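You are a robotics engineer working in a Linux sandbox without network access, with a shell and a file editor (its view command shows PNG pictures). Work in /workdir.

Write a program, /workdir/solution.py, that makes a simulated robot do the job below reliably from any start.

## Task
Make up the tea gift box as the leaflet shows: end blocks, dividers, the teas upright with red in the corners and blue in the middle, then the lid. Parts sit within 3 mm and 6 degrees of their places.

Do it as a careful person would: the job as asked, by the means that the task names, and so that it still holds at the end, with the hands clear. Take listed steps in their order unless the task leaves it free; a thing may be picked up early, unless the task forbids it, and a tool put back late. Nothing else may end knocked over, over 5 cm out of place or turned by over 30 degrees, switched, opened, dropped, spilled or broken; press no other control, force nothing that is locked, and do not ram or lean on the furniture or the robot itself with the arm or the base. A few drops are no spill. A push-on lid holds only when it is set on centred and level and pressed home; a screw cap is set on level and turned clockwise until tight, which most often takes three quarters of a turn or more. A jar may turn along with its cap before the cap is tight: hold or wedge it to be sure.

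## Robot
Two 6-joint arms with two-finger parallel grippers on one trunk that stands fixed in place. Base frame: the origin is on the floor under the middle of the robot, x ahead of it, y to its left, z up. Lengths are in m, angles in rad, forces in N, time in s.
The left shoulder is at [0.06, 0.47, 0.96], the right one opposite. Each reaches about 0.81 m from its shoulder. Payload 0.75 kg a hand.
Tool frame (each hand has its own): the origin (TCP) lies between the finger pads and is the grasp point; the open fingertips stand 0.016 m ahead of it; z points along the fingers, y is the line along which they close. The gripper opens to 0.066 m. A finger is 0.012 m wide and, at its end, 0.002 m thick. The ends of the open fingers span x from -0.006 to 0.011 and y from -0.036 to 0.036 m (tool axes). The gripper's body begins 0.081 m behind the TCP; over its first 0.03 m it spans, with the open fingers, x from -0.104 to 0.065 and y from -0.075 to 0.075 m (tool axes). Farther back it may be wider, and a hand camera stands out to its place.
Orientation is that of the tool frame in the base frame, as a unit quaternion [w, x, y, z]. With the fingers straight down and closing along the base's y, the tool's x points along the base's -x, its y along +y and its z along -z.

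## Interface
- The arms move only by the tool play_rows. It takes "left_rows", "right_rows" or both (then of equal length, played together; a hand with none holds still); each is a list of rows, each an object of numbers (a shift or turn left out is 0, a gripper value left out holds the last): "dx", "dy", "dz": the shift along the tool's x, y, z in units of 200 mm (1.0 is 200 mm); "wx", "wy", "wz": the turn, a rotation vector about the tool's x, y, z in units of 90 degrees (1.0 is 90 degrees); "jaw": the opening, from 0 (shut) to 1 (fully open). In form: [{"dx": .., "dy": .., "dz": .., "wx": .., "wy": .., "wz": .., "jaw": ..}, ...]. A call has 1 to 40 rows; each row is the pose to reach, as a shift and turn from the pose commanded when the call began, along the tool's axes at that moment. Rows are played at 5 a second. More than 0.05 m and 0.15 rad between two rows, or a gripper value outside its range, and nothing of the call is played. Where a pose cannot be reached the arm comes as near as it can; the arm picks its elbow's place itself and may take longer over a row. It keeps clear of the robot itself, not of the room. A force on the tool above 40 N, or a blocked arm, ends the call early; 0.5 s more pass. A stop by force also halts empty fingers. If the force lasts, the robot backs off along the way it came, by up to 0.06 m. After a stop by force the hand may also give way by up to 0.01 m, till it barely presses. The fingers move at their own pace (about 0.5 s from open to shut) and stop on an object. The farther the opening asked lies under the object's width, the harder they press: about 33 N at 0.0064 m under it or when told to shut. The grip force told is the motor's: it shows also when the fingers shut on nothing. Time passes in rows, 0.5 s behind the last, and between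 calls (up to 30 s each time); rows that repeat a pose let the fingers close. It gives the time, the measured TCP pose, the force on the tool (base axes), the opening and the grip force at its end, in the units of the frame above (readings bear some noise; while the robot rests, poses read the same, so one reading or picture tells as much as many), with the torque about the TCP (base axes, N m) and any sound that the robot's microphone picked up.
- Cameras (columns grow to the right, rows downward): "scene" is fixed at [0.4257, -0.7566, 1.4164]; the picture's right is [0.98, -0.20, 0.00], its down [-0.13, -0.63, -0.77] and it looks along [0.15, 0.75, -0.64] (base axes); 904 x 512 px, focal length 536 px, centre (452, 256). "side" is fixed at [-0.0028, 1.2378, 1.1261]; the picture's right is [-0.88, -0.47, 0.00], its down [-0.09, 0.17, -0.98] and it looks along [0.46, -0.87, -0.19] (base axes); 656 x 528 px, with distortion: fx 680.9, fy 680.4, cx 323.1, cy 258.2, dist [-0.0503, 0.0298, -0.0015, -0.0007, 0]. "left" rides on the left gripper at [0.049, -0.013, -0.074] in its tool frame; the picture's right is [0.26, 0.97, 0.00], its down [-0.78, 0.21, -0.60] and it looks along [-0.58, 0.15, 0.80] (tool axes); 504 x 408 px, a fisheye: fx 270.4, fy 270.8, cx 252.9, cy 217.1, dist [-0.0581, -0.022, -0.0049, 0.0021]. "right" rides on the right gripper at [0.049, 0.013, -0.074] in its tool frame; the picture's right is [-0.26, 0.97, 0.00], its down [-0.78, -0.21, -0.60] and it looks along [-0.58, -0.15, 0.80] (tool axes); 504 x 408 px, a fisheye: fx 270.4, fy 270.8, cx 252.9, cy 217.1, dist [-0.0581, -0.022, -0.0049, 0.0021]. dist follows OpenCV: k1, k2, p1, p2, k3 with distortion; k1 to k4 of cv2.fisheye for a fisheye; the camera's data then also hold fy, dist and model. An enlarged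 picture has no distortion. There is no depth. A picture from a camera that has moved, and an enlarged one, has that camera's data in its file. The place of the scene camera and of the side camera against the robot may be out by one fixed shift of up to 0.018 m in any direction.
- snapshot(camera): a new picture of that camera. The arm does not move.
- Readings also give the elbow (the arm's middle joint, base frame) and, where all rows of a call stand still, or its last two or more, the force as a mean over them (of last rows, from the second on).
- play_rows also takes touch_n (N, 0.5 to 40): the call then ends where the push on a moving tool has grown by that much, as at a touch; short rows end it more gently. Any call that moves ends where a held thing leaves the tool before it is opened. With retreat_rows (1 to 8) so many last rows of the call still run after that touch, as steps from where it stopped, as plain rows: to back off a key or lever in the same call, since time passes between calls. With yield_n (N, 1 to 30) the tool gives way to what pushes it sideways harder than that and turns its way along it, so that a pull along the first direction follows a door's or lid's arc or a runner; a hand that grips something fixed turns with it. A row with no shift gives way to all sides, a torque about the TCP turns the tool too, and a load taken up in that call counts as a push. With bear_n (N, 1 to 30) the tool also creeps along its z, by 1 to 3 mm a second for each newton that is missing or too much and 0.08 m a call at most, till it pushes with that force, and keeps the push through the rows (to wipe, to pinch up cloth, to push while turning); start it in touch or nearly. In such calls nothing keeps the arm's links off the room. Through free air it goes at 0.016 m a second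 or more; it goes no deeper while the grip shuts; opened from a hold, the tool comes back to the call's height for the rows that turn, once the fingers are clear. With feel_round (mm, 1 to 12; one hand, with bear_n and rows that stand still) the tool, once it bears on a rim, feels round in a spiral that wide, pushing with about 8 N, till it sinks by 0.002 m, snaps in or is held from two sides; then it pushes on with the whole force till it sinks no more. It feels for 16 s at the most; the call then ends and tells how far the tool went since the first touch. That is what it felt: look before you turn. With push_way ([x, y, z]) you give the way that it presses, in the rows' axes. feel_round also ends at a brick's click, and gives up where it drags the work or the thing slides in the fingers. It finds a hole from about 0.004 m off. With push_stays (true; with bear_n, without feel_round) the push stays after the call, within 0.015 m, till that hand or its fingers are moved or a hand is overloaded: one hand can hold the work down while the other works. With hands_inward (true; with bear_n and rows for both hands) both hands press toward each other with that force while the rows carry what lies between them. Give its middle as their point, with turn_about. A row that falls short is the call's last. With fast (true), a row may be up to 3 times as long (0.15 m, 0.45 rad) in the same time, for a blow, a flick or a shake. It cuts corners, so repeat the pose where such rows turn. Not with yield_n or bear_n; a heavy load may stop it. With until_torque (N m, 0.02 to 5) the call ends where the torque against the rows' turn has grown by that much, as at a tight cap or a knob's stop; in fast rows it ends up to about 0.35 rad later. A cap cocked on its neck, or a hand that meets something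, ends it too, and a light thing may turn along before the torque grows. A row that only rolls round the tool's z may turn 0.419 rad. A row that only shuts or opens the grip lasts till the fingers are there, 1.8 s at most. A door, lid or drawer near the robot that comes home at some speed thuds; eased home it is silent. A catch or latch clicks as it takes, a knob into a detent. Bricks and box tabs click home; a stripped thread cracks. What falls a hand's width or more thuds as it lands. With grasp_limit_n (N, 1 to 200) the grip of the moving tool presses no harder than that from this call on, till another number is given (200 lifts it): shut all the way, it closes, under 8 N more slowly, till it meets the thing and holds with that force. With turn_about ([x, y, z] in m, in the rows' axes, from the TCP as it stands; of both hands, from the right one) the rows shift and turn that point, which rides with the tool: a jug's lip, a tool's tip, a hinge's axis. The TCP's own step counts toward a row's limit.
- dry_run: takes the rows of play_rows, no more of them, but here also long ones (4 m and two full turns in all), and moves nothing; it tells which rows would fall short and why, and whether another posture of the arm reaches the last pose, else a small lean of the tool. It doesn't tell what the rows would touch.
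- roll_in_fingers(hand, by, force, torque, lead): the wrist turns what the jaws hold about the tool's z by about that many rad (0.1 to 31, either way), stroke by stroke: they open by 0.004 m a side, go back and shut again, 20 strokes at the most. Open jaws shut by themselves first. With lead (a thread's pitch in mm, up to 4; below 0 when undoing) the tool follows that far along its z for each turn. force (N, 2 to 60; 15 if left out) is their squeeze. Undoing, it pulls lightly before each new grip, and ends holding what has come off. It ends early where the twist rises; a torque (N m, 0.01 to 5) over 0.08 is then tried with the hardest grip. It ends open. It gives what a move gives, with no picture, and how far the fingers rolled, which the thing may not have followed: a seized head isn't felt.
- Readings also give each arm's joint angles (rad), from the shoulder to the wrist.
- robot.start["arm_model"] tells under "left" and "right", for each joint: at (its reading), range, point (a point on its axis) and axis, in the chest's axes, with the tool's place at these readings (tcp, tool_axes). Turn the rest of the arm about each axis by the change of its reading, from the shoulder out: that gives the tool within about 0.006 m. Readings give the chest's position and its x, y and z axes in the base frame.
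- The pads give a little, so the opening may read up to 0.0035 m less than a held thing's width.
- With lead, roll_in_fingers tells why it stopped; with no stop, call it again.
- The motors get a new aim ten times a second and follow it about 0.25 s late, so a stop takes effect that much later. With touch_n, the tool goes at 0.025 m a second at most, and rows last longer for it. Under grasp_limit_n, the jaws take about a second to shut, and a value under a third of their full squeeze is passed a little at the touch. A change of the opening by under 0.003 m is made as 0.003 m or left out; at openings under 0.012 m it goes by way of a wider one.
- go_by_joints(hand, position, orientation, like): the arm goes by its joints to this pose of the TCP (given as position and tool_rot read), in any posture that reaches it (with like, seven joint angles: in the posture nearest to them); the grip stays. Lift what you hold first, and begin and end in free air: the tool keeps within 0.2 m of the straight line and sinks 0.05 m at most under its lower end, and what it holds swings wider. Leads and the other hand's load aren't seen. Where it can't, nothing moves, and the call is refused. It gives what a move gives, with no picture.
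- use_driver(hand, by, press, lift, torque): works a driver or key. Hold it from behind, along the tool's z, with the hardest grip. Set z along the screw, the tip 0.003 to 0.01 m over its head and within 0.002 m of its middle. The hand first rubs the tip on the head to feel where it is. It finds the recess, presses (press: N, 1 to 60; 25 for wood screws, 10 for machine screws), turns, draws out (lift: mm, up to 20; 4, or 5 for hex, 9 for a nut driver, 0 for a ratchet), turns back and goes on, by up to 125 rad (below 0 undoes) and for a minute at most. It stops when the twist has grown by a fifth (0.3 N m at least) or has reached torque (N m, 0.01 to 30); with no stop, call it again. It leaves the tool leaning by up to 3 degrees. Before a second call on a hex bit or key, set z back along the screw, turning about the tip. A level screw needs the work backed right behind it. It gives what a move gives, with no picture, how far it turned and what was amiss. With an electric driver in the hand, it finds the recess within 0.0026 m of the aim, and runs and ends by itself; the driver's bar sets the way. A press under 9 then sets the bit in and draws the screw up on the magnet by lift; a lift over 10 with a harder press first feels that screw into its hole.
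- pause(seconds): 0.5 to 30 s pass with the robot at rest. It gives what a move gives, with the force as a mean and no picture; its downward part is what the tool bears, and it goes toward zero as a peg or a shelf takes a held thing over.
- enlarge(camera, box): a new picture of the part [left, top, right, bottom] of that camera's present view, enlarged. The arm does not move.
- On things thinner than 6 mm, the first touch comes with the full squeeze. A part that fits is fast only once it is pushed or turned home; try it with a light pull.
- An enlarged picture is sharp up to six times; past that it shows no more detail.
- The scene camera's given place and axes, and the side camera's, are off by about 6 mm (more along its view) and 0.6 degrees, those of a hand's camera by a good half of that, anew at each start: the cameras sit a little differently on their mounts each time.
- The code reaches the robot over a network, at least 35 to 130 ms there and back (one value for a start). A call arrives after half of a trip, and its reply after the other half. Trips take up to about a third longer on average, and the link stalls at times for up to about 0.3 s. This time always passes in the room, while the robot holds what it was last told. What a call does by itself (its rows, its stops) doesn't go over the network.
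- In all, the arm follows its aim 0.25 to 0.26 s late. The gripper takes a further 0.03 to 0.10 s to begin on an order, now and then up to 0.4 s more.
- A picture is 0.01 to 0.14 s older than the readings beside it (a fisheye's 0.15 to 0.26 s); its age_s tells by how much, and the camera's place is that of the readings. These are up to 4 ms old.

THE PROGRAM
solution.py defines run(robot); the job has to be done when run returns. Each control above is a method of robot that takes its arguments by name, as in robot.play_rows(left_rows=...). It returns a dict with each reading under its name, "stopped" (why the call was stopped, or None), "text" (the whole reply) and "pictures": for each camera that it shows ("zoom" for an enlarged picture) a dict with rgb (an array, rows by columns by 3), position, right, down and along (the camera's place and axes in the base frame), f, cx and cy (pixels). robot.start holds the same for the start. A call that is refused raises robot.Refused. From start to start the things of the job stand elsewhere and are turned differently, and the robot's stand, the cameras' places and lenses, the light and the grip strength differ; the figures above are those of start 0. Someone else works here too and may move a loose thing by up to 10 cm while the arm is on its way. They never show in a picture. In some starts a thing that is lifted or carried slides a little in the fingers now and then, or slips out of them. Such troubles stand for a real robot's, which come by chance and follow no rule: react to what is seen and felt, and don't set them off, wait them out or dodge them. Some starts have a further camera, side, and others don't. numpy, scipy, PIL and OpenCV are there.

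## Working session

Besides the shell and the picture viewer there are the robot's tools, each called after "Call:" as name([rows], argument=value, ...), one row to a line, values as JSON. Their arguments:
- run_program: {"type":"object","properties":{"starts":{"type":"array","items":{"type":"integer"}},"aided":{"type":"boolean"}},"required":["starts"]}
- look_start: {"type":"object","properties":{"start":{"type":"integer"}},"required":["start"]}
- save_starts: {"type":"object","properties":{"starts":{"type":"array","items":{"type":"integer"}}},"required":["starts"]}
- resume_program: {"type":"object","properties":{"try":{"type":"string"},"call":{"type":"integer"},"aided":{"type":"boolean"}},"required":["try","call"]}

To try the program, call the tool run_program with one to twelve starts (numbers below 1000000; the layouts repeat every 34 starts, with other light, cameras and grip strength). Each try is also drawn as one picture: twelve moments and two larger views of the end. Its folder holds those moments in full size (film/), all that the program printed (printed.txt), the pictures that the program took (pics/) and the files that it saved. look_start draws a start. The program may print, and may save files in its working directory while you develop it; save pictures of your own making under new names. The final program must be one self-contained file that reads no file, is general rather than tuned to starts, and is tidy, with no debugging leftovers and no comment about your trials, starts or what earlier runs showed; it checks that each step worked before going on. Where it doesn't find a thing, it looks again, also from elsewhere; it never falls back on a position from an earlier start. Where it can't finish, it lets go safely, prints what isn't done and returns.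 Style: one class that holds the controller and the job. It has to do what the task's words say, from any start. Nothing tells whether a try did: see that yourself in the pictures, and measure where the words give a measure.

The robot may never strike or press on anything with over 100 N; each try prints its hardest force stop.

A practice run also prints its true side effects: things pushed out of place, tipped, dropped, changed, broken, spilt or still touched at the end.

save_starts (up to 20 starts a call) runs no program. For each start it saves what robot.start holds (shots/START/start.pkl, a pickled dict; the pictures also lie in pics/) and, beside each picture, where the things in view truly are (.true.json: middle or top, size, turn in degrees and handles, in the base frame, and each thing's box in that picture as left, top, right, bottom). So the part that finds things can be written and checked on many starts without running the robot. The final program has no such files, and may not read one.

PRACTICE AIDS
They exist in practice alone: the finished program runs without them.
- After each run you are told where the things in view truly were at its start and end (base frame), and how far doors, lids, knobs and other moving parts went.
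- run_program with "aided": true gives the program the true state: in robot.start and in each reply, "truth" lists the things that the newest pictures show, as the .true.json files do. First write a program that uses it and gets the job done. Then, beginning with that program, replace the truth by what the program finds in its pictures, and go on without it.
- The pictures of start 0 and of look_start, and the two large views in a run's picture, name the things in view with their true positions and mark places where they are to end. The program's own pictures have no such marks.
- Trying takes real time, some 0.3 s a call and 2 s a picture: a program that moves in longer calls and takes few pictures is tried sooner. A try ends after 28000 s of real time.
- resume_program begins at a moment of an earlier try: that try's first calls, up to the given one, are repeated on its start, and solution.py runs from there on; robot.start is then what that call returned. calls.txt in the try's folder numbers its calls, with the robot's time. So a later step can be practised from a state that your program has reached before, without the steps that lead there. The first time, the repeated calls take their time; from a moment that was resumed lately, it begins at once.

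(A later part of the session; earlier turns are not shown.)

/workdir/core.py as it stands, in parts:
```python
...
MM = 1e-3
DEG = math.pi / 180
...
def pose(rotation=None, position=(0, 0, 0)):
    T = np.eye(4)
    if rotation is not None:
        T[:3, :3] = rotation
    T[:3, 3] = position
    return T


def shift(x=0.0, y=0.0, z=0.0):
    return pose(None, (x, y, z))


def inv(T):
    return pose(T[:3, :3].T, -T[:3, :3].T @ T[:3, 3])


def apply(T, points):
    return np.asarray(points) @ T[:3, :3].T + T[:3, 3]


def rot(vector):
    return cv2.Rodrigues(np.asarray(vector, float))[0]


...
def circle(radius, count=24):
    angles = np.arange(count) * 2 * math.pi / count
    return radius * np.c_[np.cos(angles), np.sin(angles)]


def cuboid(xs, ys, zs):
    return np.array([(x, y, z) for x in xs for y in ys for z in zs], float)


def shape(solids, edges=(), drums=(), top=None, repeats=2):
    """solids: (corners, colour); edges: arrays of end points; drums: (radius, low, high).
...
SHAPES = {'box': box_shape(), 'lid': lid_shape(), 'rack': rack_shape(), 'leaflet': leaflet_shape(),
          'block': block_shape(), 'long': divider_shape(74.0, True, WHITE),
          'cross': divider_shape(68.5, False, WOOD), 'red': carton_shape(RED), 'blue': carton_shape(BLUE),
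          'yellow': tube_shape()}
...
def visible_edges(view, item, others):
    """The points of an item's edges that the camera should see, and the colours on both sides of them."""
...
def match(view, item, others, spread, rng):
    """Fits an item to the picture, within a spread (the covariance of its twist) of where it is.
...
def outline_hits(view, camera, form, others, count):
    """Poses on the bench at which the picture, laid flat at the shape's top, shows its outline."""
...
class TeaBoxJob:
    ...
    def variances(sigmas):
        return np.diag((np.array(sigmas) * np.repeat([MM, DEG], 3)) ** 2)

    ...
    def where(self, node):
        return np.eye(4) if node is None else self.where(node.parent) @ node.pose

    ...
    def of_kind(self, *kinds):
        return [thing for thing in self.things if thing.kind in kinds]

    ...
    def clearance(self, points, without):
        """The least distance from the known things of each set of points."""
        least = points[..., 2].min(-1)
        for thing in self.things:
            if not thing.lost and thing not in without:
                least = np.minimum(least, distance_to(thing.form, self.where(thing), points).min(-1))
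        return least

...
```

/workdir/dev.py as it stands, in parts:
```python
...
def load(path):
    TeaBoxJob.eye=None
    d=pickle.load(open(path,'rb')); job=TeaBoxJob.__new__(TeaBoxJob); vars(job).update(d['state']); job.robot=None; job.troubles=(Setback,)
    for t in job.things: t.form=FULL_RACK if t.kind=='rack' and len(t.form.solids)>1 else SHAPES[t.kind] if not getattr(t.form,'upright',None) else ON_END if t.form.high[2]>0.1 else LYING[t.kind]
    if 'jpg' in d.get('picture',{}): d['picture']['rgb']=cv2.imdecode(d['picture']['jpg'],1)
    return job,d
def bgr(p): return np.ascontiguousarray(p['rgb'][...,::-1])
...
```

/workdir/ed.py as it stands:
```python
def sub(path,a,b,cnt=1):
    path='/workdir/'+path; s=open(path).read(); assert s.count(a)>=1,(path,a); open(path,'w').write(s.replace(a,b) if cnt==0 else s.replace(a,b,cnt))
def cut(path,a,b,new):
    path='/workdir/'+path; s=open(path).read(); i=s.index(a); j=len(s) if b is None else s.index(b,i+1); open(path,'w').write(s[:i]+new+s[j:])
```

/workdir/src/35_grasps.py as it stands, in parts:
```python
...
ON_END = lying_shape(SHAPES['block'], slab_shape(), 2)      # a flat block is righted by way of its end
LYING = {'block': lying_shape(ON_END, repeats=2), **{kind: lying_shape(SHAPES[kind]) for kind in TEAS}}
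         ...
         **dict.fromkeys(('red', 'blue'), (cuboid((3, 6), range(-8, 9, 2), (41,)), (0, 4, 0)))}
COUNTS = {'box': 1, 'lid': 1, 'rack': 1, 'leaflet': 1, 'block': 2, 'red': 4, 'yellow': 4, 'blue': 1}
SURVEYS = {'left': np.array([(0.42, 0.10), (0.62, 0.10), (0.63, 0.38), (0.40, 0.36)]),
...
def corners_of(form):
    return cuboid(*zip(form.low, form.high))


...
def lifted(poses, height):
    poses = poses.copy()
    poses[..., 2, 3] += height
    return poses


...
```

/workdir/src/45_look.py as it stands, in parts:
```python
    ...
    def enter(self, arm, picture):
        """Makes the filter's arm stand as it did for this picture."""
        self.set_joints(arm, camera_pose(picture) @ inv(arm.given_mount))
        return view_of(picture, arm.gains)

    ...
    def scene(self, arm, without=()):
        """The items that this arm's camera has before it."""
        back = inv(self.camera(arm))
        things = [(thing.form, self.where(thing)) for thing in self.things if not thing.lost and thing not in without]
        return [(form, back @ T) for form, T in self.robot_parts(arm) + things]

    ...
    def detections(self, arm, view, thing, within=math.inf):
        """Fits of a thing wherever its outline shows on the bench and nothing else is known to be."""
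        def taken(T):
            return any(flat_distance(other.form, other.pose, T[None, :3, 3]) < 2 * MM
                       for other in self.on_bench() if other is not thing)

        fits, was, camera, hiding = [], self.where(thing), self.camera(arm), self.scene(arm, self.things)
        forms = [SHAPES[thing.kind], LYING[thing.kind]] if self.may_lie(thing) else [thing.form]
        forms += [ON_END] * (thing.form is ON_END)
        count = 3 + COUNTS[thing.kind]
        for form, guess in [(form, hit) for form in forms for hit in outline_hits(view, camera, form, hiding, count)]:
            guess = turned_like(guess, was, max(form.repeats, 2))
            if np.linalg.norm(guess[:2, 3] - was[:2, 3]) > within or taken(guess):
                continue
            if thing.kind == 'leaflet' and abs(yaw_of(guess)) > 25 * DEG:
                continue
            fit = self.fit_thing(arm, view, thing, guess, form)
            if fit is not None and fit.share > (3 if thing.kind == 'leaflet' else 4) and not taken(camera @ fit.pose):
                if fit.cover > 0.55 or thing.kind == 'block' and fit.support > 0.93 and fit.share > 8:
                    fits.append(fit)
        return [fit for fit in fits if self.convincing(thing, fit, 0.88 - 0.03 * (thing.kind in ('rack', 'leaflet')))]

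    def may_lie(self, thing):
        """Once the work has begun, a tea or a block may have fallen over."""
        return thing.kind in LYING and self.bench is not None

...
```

View /workdir/v/lids.png

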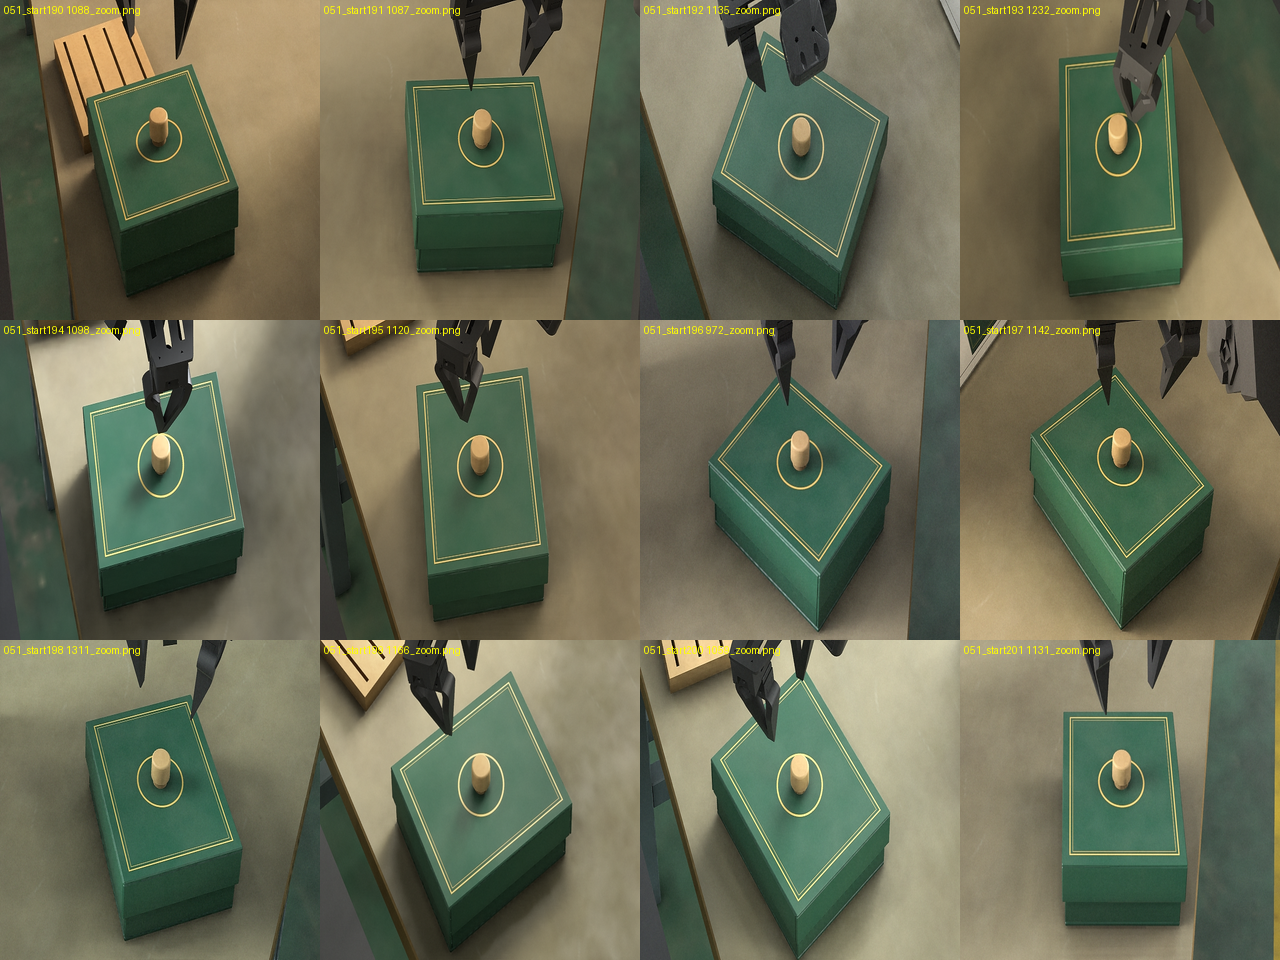

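```bash
cd /workdir; cat src/30_vision.py; cat dev.py; cat ov.sh lg.sh; cat t_w.py
```

```text
# ---------------------------------------------------------------- seeing shapes in a picture
# An item is a pair: a shape and its pose in the camera's frame.

BENCH_TINT = np.array([1.08, 1.0, 0.78])    # pictures are balanced so that the bench has this colour


def ramp(value, low, high):
    return np.clip((value - low) / (high - low), 0, 1)


def colour_maps(rgb):
    """How much each pixel looks like each colour of the parts, from 0 to 1; NONE is the bench."""
    r, g, b = cv2.split(cv2.GaussianBlur(rgb, (0, 0), 0.8))
    total = r + g + b + 40
    warm = (r - b) / (r + b + 30)
    yellowish = (g - b) / (g + b + 30)
    reddish = (r - g) / (r + g + 30)
    maps = np.zeros((HAND + 1,) + r.shape, np.float32)
    maps[GREEN] = ramp(-reddish, 0.02, 0.08) * ramp(yellowish, -0.04, -0.01)
    maps[RED] = ramp((r - 2 * g + b) / total, 0.04, 0.12) * ramp(reddish, 0.06, 0.13)
    maps[YELLOW] = ramp(yellowish, 0.18, 0.3) * ramp(reddish, 0.25, 0.17)
    maps[BLUE] = ramp(-yellowish, 0.025, 0.08) * ramp(-warm, 0.07, 0.14)
    plain = 1 - maps[GREEN:BLUE + 1].max(0)
    maps[DARK] = ramp(total, 420, 300) * ramp(warm, 0.11, 0.05) * plain
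    maps[WHITE] = ramp(total, 280, 400) * ramp(warm, 0.13, 0.07) * plain
    maps[WOOD] = ramp(warm, 0.17, 0.27) * ramp(reddish, 0.03, 0.08) * (1 - maps[RED])
    maps[NONE] = plain * (1 - maps[DARK])
    return maps


def camera_pose(picture):
    u, _, vt = np.linalg.svd(np.column_stack([picture['right'], picture['down'], picture['along']]))
    return pose(u @ vt, picture['position'])


def view_of(picture, gains):
    """glare is where the red of a picture is at its limit, burnt where all three colours are."""
    raw = picture['rgb'].astype(np.float32)
    rgb = raw * np.float32(gains)
    return Bag(f=picture['f'], centre=np.array([picture['cx'], picture['cy']]) - 0.5,
               size=np.array(rgb.shape[1::-1]), maps=colour_maps(rgb),
               glare=ramp(raw[..., 0], 235, 250), burnt=ramp(cv2.blur(raw.min(2), (3, 3)), 236, 248),
               levels=cv2.GaussianBlur(np.sqrt(rgb + 10), (0, 0), 0.6))


def white_balance(pictures):
    """Gains that give the bench, which is the commonest warm colour in the pictures, its own tint."""
    pixels = np.vstack([picture['rgb'][::4, ::4].reshape(-1, 3) for picture in pictures]).astype(float)
    pixels = pixels[(pixels.max(1) < 235) & (pixels[:, 1] > 70) & (pixels[:, 0] > 1.1 * pixels[:, 2])]
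    return BENCH_TINT / np.median(pixels / pixels[:, 1:2], axis=0)


def project(view, points):
    return points[..., :2] / np.maximum(points[..., 2:], 0.005) * view.f + view.centre


def rays(view, pixels):
    return np.concatenate([(pixels - view.centre) / view.f, np.ones_like(pixels[..., :1])], -1)


def inside(view, pixels, margin=0):
    return ((pixels >= margin) & (pixels <= view.size - 1 - margin)).all(-1)


def lookup(image, pixels):
    """The image's values at pixels (an array of any shape by 2), interpolated."""
    count = pixels.size // 2
    grid = np.zeros((-(-max(count, 1) // 256) * 256, 2), np.float32)
    grid[:count] = pixels.reshape(-1, 2)
    values = cv2.remap(image, grid.reshape(-1, 256, 2), None, cv2.INTER_LINEAR)
    return values.reshape(len(grid), -1)[:count].reshape(pixels.shape[:-1] + image.shape[2:])


def cast(items, directions):
    """What rays from the camera meet first: its depth, the item's number and its colour."""
    depth = np.full(len(directions), np.inf)
    owner, colour = np.full(len(directions), -1), np.full(len(directions), NONE)
    units = directions / np.linalg.norm(directions, axis=1, keepdims=True)
    for index, (form, T) in enumerate(items):
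        middle = apply(T, form.middle)
        outside = middle @ middle - form.radius ** 2
        near = np.flatnonzero(units @ middle > math.sqrt(outside)) if outside > 0 else np.arange(len(units))
        if not len(near):
            continue
        normals = form.planes[:, :3] @ T[:3, :3].T
        along = (normals @ directions[near].T).astype(np.float32)
        along[along == 0] = 1e-9
        reach = (normals @ T[:3, 3] - form.planes[:, 3]).astype(np.float32)[:, None] / along
        enter = np.maximum.reduceat(np.where(along < 0, reach, 0), form.starts)
        leave = np.minimum.reduceat(np.where(along > 0, reach, np.inf), form.starts)
        enter[enter >= leave] = np.inf
        first = enter.min(0)
        wins = first < depth[near]
        hit = near[wins]
        depth[hit], owner[hit], colour[hit] = first[wins], index, form.colours[enter.argmin(0)[wins]]
    return depth, owner, colour


def edge_points(form, eye, step):
    """Points along a shape's edges as seen from eye, their tangents and their edges' numbers."""
    if form.upright:
        points, tangents, numbers = edge_points(form.looks, apply(inv(form.tipped), eye), step)
        return apply(form.tipped, points), tangents @ form.tipped[:3, :3].T, numbers
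    edges, distance = [form.edges], math.hypot(eye[0], eye[1])
    for radius, low, high in form.drums:
        if distance > radius:
            for angle in math.atan2(eye[1], eye[0]) + np.array([-1, 1]) * math.acos(radius / distance):
                edges.append([[(radius * math.cos(angle), radius * math.sin(angle), z) for z in (low, high)]])
    edges = np.concatenate(edges)
    spans = edges[:, 1] - edges[:, 0]
    lengths = np.linalg.norm(spans, axis=1)
    counts = np.round(lengths / step).astype(int)
    number = np.repeat(np.arange(len(edges)), counts)
    fraction = (np.arange(len(number)) - np.repeat(np.cumsum(counts) - counts, counts) + 0.5) / counts[number]
    points = [edges[number, 0] + spans[number] * fraction[:, None]]
    tangents, numbers = [spans[number] / lengths[number, None]], [number]
    for radius, low, high in form.drums:
        ring = circle(1.0, max(16, int(2 * math.pi * radius / step)))
        for j, z in enumerate(np.unique([low, high])):
            points.append(np.c_[ring * radius, np.full(len(ring), z)])
            tangents.append(np.c_[-ring[:, 1], ring[:, 0], np.zeros(len(ring))])
            numbers.append(len(edges) + 4 * j + np.arange(len(ring)) * 4 // len(ring))
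    return np.vstack(points), np.vstack(tangents), np.concatenate(numbers)


def visible_edges(view, item, others):
    """The points of an item's edges that the camera should see, and the colours on both sides of them."""
    form, T = item
    eye = inv(T)[:3, 3]
    step = min(5 * max(np.linalg.norm(eye - form.middle), 0.06) / view.f, max(form.radius / 20, 3 * MM))
    points, tangents, edge = edge_points(form, eye, step)
    points = apply(T, points)
    pixels = project(view, points)
    along = project(view, points + tangents @ T[:3, :3].T * 1e-4) - pixels
    length = np.linalg.norm(along, axis=1)
    keep = (points[:, 2] > 0.02) & inside(view, pixels, 5) & (length * points[:, 2] > 0.25e-4 * view.f)
    points, pixels, edge = points[keep], pixels[keep], edge[keep]
    normal = along[keep, ::-1] * (1, -1) / length[keep, None]
    probes = rays(view, np.vstack([pixels + offset * normal for offset in (0, -2.5, 2.5)]))
    depth, owner, colour = (found.reshape(3, -1) for found in cast([item] + others, probes))
    screened = (owner[1:] > 0) & (depth[1:] < points[:, 2] - 4 * MM)
    keep = (depth[0] > points[:, 2] - 0.4 * MM) & ~screened.any(0) & (colour != HAND).all(0)
    x, y, w = (points[keep, 0] / points[keep, 2], points[keep, 1] / points[keep, 2], 1 / points[keep, 2])
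    u, v = normal[keep].T
    rates = view.f * np.column_stack([u * w, v * w, -(u * x + v * y) * w, -u * x * y - v * (1 + y * y),
                                      u * (1 + x * x) + v * x * y, v * x - u * y])
    return Bag(edge=edge[keep], pixel=pixels[keep], normal=normal[keep], colours=colour[1:, keep].T,
               scale=view.f * w, rates=rates @ adjoint(T), outline=(owner[1, keep] == 0) != (owner[2, keep] == 0),
               share=keep.sum() * step / form.radius)


def edge_candidates(view, samples, reach):
    """For each sample the likeliest edges across it: their offsets in pixels and their merits."""
    offsets = np.arange(-reach - 3, reach + 4)
    line = samples.pixel[:, None] + offsets[None, :, None] * samples.normal[:, None]
    aside = (samples.normal[:, ::-1] * (1.5, -1.5))[:, None]
    profile = sum(lookup(view.levels, line + k * aside) for k in (-1, 0, 1)) / 3
    step = profile[:, 2:] - profile[:, :-2]
    grey = step.mean(2)
    strength = np.sqrt(grey ** 2 + 2 * ((step - grey[..., None]) ** 2).sum(2))
    left, peak, right = strength[:, 1:-3], strength[:, 2:-2], strength[:, 3:-1]
    exact = offsets[3:-3] + 0.5 * (left - right) / np.minimum(left - 2 * peak + right, -1e-6)
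    merit = peak ** 2 / (peak ** 2 + 0.35 ** 2) * ((peak > left) & (peak >= right) & (peak > 0.12))
    merit *= inside(view, line[:, 3:-3], 3)
    likeness = np.zeros(line.shape[:2], np.float32)
    for colour in np.unique(samples.colours[samples.colours != NONE]):
        sign = (samples.colours[:, 1] == colour).astype(int) - (samples.colours[:, 0] == colour)
        rows = np.flatnonzero(sign)
        likeness[rows] += sign[rows, None] * lookup(view.maps[colour], line[rows])
    merit *= np.clip(0.5 + 0.7 * (likeness[:, 5:-1] - likeness[:, 1:-5]), 0.1, 1)
    best = np.argsort(-merit, axis=1)[:, :3 + reach // 5]
    merit = np.take_along_axis(merit, best, 1)
    return np.where(merit > 0, np.take_along_axis(exact, best, 1), 0).astype(np.float32), merit


def search_edges(view, samples, rates, rng):
    """The step, in units of its spread, that lays most samples on edges; rates take it to pixels."""
    reach = int(np.clip(2.7 * np.percentile(np.linalg.norm(rates, axis=1), 97), 4, 48))
    offsets, merit = edge_candidates(view, samples, reach)
    apart = (np.arange(-reach - 1, reach + 2, dtype=np.float32) - offsets[..., None]) ** 2
    rows = np.arange(len(rates)) * (2 * reach + 3) + reach + 1
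    trials, blur = np.vstack([np.zeros(6), rng.normal(size=(600, 6))]), max(reach / 7, 1.5)
    while True:
        table = (merit[..., None] * np.exp(apart / (-2 * blur ** 2))).max(1)
        table[:, [0, -1]] = 0
        moved = np.rint(trials @ rates.T).clip(-reach - 1, reach + 1).astype(int)
        score = 120 * table.ravel()[rows + moved].mean(1) - 0.5 * (trials ** 2).sum(1)
        elite = trials[np.argsort(-score)[:40]]
        if blur < 1.1:
            return elite[0]
        local = np.linalg.cholesky(np.linalg.inv(rates.T @ rates / len(rates) * 3 / blur ** 2 + 2 * np.eye(6)))
        a, b, c = elite[rng.integers(40, size=(3, 300))]
        trials = np.vstack([elite, a + (b - c) * rng.uniform(0, 0.7, (300, 1)) + rng.normal(size=(300, 6)) @ local.T])
        blur *= 0.75


def colour_cover(view, item, others, samples):
    """The share of the item's visible surface that has the colour it should have."""
    low, high = samples.pixel.min(0), samples.pixel.max(0)
    pixels = np.dstack(np.meshgrid(*np.linspace(low, high, 22).T)).reshape(-1, 2)
    _, owner, colour = cast([item] + others, rays(view, pixels))
    agrees = []
    for each in np.unique(colour[owner == 0]):
        if each in (WHITE, WOOD):
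            likeness = 1 - np.maximum(view.maps[GREEN], view.maps[BLUE])
        else:
            printed = 1.8 if each in (RED, BLUE) else 1.0
            likeness = np.maximum(printed * view.maps[each], 0.5 * (view.glare if each == YELLOW else view.burnt))
        agrees.append(lookup(likeness, pixels[(owner == 0) & (colour == each)]))
    return float(np.concatenate(agrees).mean()) if agrees else 0.0


def match(view, item, others, spread, rng):
    """Fits an item to the picture, within a spread (the covariance of its twist) of where it is.

    Gives its pose, the information and the pull of the edges on its twist there, and the share of
    its edges and colour that the picture bears out; None if too little of it is in view.
    """
    form, start = item
    values, vectors = np.linalg.eigh(spread)
    root, z = vectors * np.sqrt(np.maximum(values, 1e-14)), np.zeros(6)
    for blur in (None, 2.2, 1.3, 1.0):
        T = start @ twist(root @ z)
        samples = visible_edges(view, (form, T), others)
        if len(samples.edge) < 14:
            return None
        rates = samples.rates @ root
        if blur is None:
            z = search_edges(view, samples, rates, rng)
            continue
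        offsets, merit = edge_candidates(view, samples, int(2 + 2 * blur))
        step = np.zeros(6)
        for _ in range(4):
            near = merit * np.exp(-0.5 * ((offsets - (rates @ step)[:, None]) / blur) ** 2)
            total = near.sum(1)
            wanted, sure = (near * offsets).sum(1) / (total + 1e-9), total / (total + 0.1)
            bias = 0.25 ** 2 + (0.12 * MM * samples.scale) ** 2
            weight = sure / ((0.6 * blur) ** 2 + np.bincount(samples.edge, sure)[samples.edge] * bias)
            step = np.linalg.solve(rates.T @ (rates * weight[:, None]) + np.eye(6), rates.T @ (weight * wanted) - z)
        z = z + step
    borne, plain = np.minimum(total / 0.25, 1), samples.outline | (samples.colours[:, 0] != samples.colours[:, 1])
    legible = 1 - 0.95 * lookup(view.burnt, samples.pixel) * (1 - borne)
    return Bag(form=form, pose=T, information=samples.rates.T @ (samples.rates * weight[:, None]),
               pull=samples.rates.T @ (weight * wanted), share=samples.share * legible.mean(),
               support=float(np.average(borne, weights=(0.4 + 1.6 * plain) * legible)),
               cover=colour_cover(view, (form, T), others, samples))


def bench_grid(step, z=0.0):
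    x, y = np.meshgrid(np.arange(0.16, 0.96, step), np.arange(-0.8, 0.72, step), indexing='ij')
    return np.dstack([x, y, np.full(x.shape, z)])


def outline_hits(view, camera, form, others, count):
    """Poses on the bench at which the picture, laid flat at the shape's top, shows its outline."""
    step = (2.5 if form.radius < 0.1 else 4) * MM
    grid = bench_grid(step, form.top)
    points = apply(inv(camera), grid)
    seen = inside(view, project(view, points), 3) & (points[..., 2] > 0.03)
    if seen.sum() < 100:
        return []
    rows, columns = np.flatnonzero(seen.any(1)), np.flatnonzero(seen.any(0))
    crop = np.s_[rows[0]:rows[-1] + 1, columns[0]:columns[-1] + 1]
    grid, points, seen = grid[crop], points[crop], seen[crop]
    seen[seen] = cast(others, points[seen] / points[seen][:, 2:])[0] > points[seen][:, 2]
    seen = cv2.erode(seen.astype(np.float32), np.ones((3, 3)))
    pixels = project(view, points)
    levels = lookup(view.levels, pixels)
    gx, gy = (cv2.Sobel(levels, -1, dx, 1 - dx) * seen[..., None] for dx in (0, 1))
    energy, *field = (cv2.GaussianBlur(part.sum(2), (0, 0), 0.9)
                      for part in (gx * gx + gy * gy, gy * gy - gx * gx, -2 * gx * gy))
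    field = [part / (energy + 12) for part in field]
    colour = cv2.GaussianBlur(lookup(view.maps[form.colours[0]], pixels) * seen, (0, 0), 1.0)
    outline, tangents, _ = edge_points(form, np.array([0, 0, 1e3]), step / 2)
    level = (np.abs(outline[:, 2] - form.top) < 1e-4) & (np.abs(tangents[:, 2]) < 0.1)
    outline, angles = outline[level], np.arctan2(tangents[level, 1], tangents[level, 0])
    half = int(np.linalg.norm(outline, axis=1).max() / step) + 2
    turns = max(1, round(2 * math.pi / max(form.repeats, 2) / (2.0 * step / form.radius)))
    best, best_yaw = np.zeros(seen.shape, np.float32), np.zeros(seen.shape)
    for yaw in np.arange(turns) * 2 * math.pi / max(form.repeats, 2) / turns:
        def mean_along(image, values):
            kernel = np.zeros((2 * half + 1,) * 2, np.float32)
            np.add.at(kernel, tuple(np.rint(outline @ rot_z(yaw).T / step + half).astype(int).T[:2]), values)
            return cv2.filter2D(image, -1, kernel / len(outline), borderType=cv2.BORDER_CONSTANT)

        edges = mean_along(field[0], np.cos(2 * (angles + yaw))) + mean_along(field[1], np.sin(2 * (angles + yaw)))
        score = np.maximum(edges, 0) * (0.1 + np.minimum(mean_along(colour, 1.0), 0.5))
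        best_yaw[score > best] = yaw
        best = np.maximum(best, score)
    peaks = np.argwhere((best == cv2.dilate(best, np.ones((9, 9)))) & (best > 0.03))
    peaks = peaks[np.argsort(-best[tuple(peaks.T)])[:count]]
    return [flat(*grid[i, j, :2], best_yaw[i, j]) for i, j in peaks]


import os
os.environ['OMP_NUM_THREADS']='1'; os.environ['OPENBLAS_NUM_THREADS']='1'
import pickle,sys,time,json,glob,copy
_src=''.join(open(f).read() for f in sorted(glob.glob('/workdir/src/*.py')))
open('/workdir/core.py','w').write(_src)
exec(compile(_src,'/workdir/core.py','exec'))
cv2.setNumThreads(1)
from mont import mont
np.set_printoptions(precision=2,suppress=True,linewidth=200)
U6=np.array([MM]*3+[DEG]*3)
def kind_of(i,t):
    n=t['name']
    return {'tea gift box':'box','grooved end block':'block','long divider':'long','cross divider':'cross','tea tube':'yellow'}.get(n) or ('blue' if i==11 else 'red')
def true_things(truth): return [(kind_of(i,t),flat(*t['centre'][:2],(t['yaw']+180*('block' in t['name']))*DEG,t['foot_top_z'][0]-.74)) for i,t in enumerate(truth)]
def draw(im,m,col=None,txt=None):
    pass
    if txt: p=m.samples.pixel.mean(0); cv2.putText(im,txt,(int(p[0])-25,int(p[1])),0,.42,(0,0,0),3); cv2.putText(im,txt,(int(p[0])-25,int(p[1])),0,.42,(255,255,0),1)
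class Refused(Exception): pass
sys.modules['__main__'].Refused=Refused
def load(path):
    TeaBoxJob.eye=None
    d=pickle.load(open(path,'rb')); job=TeaBoxJob.__new__(TeaBoxJob); vars(job).update(d['state']); job.robot=None; job.troubles=(Setback,)
    for t in job.things: t.form=FULL_RACK if t.kind=='rack' and len(t.form.solids)>1 else SHAPES[t.kind] if not getattr(t.form,'upright',None) else ON_END if t.form.high[2]>0.1 else LYING[t.kind]
    if 'jpg' in d.get('picture',{}): d['picture']['rgb']=cv2.imdecode(d['picture']['jpg'],1)
    return job,d
def bgr(p): return np.ascontiguousarray(p['rgb'][...,::-1])
def wire(job,arm,view,im,col=(0,255,255)):
    back=inv(job.camera(arm))
    for t in job.things:
        if t.lost: continue
        s=visible_edges(view,(t.form,back@job.where(t)),job.scene(arm,[t]))
        for p in s.pixel: cv2.circle(im,(int(p[0]*16),int(p[1]*16)),10,col,-1,cv2.LINE_AA,4)
    return im
#!/bin/bash
# ov.sh RUNNO : one line per move, only what went wrong in full
for d in $(ls -d runs/$1_start* | sort -t t -k3 -n); do echo "== ${d#runs/} $(tail -1 $d/log.txt | cut -d' ' -f1,2) $(grep -c DONE $d/log.txt) done $(tail -1 $d/printed.txt | cut -c1-60)"
grep "MOVE\|GATE\|SETB\|SINK\|SNUG\|DRAG \|STOPPED\|NOTE" $d/log.txt | sed -E 's/ +/ /g; s/ t=[0-9]+//; s/ calls [0-9]+//; s/GATE [a-z]+/G/; s/SINK [a-z]+/S/; s/ cost.*tilt ([0-9]+).*/ t\1/; s/DRAG .*/DRAG/; s/MOVE ([a-z]{3})[a-z]* ([lr])[a-z]* place /M \1 \2/; s/BLOCKED/X/; s/STOPPED.*/STOP/; s/SETBACK (the )?/!/; s/ where it should be//; s/stopped in row.*left the tool.*/SLIP/' | awk '/ M |DRAG|SNUG/{if(s!="")fl(); s=$0; bad=0; next} {if($NF!="ok")bad=1; $1=""; s=s " |" $0} function fl(){ if(bad){printf "\n  %s\n", s} else {split(s,a," "); printf " %s", (a[2]=="M"? (a[4]~/None/?"stage-":"") a[3] : a[2])}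 } END{fl(); print ""}' | grep -v '^$' | cut -c1-260
done
#!/bin/bash
# lg.sh RUN from to [m]: compact log between two call numbers
awk -v a=$2 -v b=$3 '{n=substr($1,2)+0} n>=a && n<=b' runs/$1/log.txt | ( [ "$4" = m ] && cat || grep -v " move " ) | sed -E 's/ t=[0-9]+ +/ /; s/\([0-9.]+,[0-9.]+,[0-9]+\)//g; s/ +/ /g; s/\[ /[/g; s/([0-9]\.[0-9])[0-9]/\1/g; s/in hand/H/; s/seat/S/' | cut -c1-${W:-200}
from dev import *
ims=[]
for p in sys.argv[2:]:
    job,d=load(f'runs/{sys.argv[1]}/st/look{int(p):04d}.pkl')
    arm=job.eye if d['arm']=='scene' else [a for a in job.arms if a.name==d['arm']][0]
    view=view_of(d['picture'],arm.gains) if arm is job.eye else job.enter(arm,d['picture'])
    im=bgr(d['picture']); ims.append(wire(job,arm,view,im.copy(),(0,0,255)))
cv2.imwrite('v/one.png',np.hstack([cv2.resize(i,None,fx=640/i.shape[0],fy=640/i.shape[0]) for i in ims]))
```

```bash
cd /workdir; cat > /tmp/e1.py <<'E'
from ed import *
sub('src/35_grasps.py','''COUNTS = {''','''# A dropped part may rest on others: the heights at which it is sought, and the slants from which it is fitted.
PROP_HEIGHTS = np.array([4, 22, 40, 57]) * MM
PROP_SLANTS = [pose(rot(np.multiply(slant, DEG)))
               for slant in ((0, 0, 0), (0, 20, 0), (0, -20, 0), (28, 0, 0), (-28, 0, 0))]
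COUNTS = {''')
sub('src/45_look.py','''        forms = [SHAPES[thing.kind], LYING[thing.kind]] if self.may_lie(thing) else [thing.form]
        forms += [ON_END] * (thing.form is ON_END)
        count = 3 + COUNTS[thing.kind]
''','''        forms, count = self.forms_of(thing), 3 + COUNTS[thing.kind]
''')
sub('src/45_look.py','''    def may_lie(self, thing):
''','''    def propped_fits(self, arm, view, thing):
        """Fits of a part that has come to rest on something near where it was lost, raised and maybe askew."""
        fits, was, camera = [], self.where(thing), self.camera(arm)
        hiding, others = self.scene(arm, self.things), self.scene(arm, [thing])
        for form, height in itertools.product(self.forms_of(thing), PROP_HEIGHTS):
            hits = outline_hits(view, lifted(camera, -height), form, hiding, 2 + COUNTS[thing.kind])
            for hit, slant in itertools.product(hits, PROP_SLANTS):
                if np.linalg.norm(hit[:2, 3] - was[:2, 3]) > 0.2:
                    continue
                fit = Bag(pose=inv(camera) @ lifted(hit, height) @ shift(z=form.top) @ slant @ shift(z=-form.top))
                for sigmas in ((10, 10, 10, 12, 8, 6), (4, 4, 4, 5, 3, 2.5)):
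                    fit = fit and match(view, (form, fit.pose), others, self.variances(sigmas), self.rng)
                if fit and fit.support > 0.9 and fit.cover > 0.55 and fit.share > 4:
                    core = apply(camera @ fit.pose, form.middle + CORE * (form.high - form.low))
                    if -3 * MM < self.clearance(core, [thing]) < 35 * MM:
                        fits.append(fit)
        return fits

    def forms_of(self, thing):
        forms = [SHAPES[thing.kind], LYING[thing.kind]] if self.may_lie(thing) else [thing.form]
        return forms + [ON_END] * (thing.form is ON_END)

    def may_lie(self, thing):
''')
sub('src/35_grasps.py','''COUNTS = {''','''CORE = cuboid(*[(-0.3, 0, 0.3)] * 3)       # points well inside a part, as shares of its size
COUNTS = {''')
E
PYTHONPATH=. python /tmp/e1.py
cat > t_lean.py <<'E'
from dev import *
# t_lean.py RUN kind calls...
run,kind=sys.argv[1:3]; ims=[]
for n in map(int,sys.argv[3:]):
    job,d=load(f'runs/{run}/st/look{n:04d}.pkl')
    if d['arm']=='scene': continue
    arm=[a for a in job.arms if a.name==d['arm']][0]
    view=job.enter(arm,d['picture']); th=[t for t in job.of_kind(kind) if t.lost][0]
    cam=job.camera(arm); t0=time.time(); allf=job.propped_fits(arm,view,th); im=bgr(d['picture'])
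    print(n,len(allf),f'{time.time()-t0:.1f}s')
    for k,f in enumerate(sorted(allf,key=job.merit,reverse=True)[:4]):
        T=cam@f.pose
        print('  ','lying' if f.form.upright else 'up',f'{f.support:.2f} {f.cover:.2f} {f.share:.1f}',apply(T,f.form.middle)/MM,T[2,:3],apply(T,corners_of(f.form))[:,2].min()/MM)
        if k==0:
            for p in visible_edges(view,(f.form,f.pose),job.scene(arm,[th])).pixel: cv2.circle(im,(int(p[0]*16),int(p[1]*16)),10,(0,0,255),-1,cv2.LINE_AA,4)
    ims.append(im)
cv2.imwrite('v/one.png',np.hstack([cv2.resize(i,None,fx=420/i.shape[0],fy=420/i.shape[0]) for i in ims]))
E
python t_lean.py 050_start180 block 79 99 102; W=160 ./lg.sh 050_start180 66 104
```

```text
79 24 8.4s
   lying 0.99 0.94 7.2 [ 534.27 -202.5    43.92] [ 0.24 -0.26  0.94] 12.777703611122275
   lying 0.99 0.98 7.2 [ 535.07 -201.39   39.51] [ 0.29 -0.07  0.96] 10.259390750960117
   lying 0.98 0.97 7.2 [ 535.03 -201.78   40.8 ] [ 0.28 -0.08  0.96] 11.511500748125718
   lying 1.00 0.96 5.2 [ 534.75 -202.09   41.37] [ 0.32 -0.21  0.92] 6.134206886154223
99 20 9.1s
   lying 0.99 0.96 7.2 [ 535.94 -204.38   40.55] [ 0.39 -0.28  0.88] -1.1347157788523035
   lying 0.99 0.95 7.2 [ 536.3  -204.27   39.85] [ 0.38 -0.28  0.88] -0.7472803873641506
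   lying 0.99 0.96 7.2 [ 536.07 -204.36   40.26] [ 0.39 -0.28  0.88] -1.3066286292868698
   lying 0.99 0.96 7.1 [ 537.27 -204.06   38.14] [ 0.33 -0.28  0.9 ] 0.33551868875243696
102 0 8.1s
#66 look r blo box yel 
#68 jaws r 0 -> 15.1 20.1
#71 look r blo box yel | H [1.5 -0.0 0.5 0.7 0.2 0.0] S [-20.9 103.7 78.1 0.9 0.1 85.1]
#72 STOPPED stopped in row 8 (right hand): the held thing left the tool; the commanded pose is now the measured one
#73 SETBACK stopped in row 8 (right hand): the held thing left the tool; the commanded pose is now the measured one
#76 jaws r 66 -> 65.9 0.1
#76 STEP 0
#76 NOTE survey right 1 ['block']
#80 look r box blo yel yel lid red 
#80 NOTE survey left 4 ['block']
#93 look l rac lon lon cro blo box lid cro yel red yel yel yel red 
#93 look l lid blo box yel 
#93 look l lid cro 
#93 look l rac lon lon cro lid cro blo?** yel 
#93 NOTE survey right 5 ['block']
```

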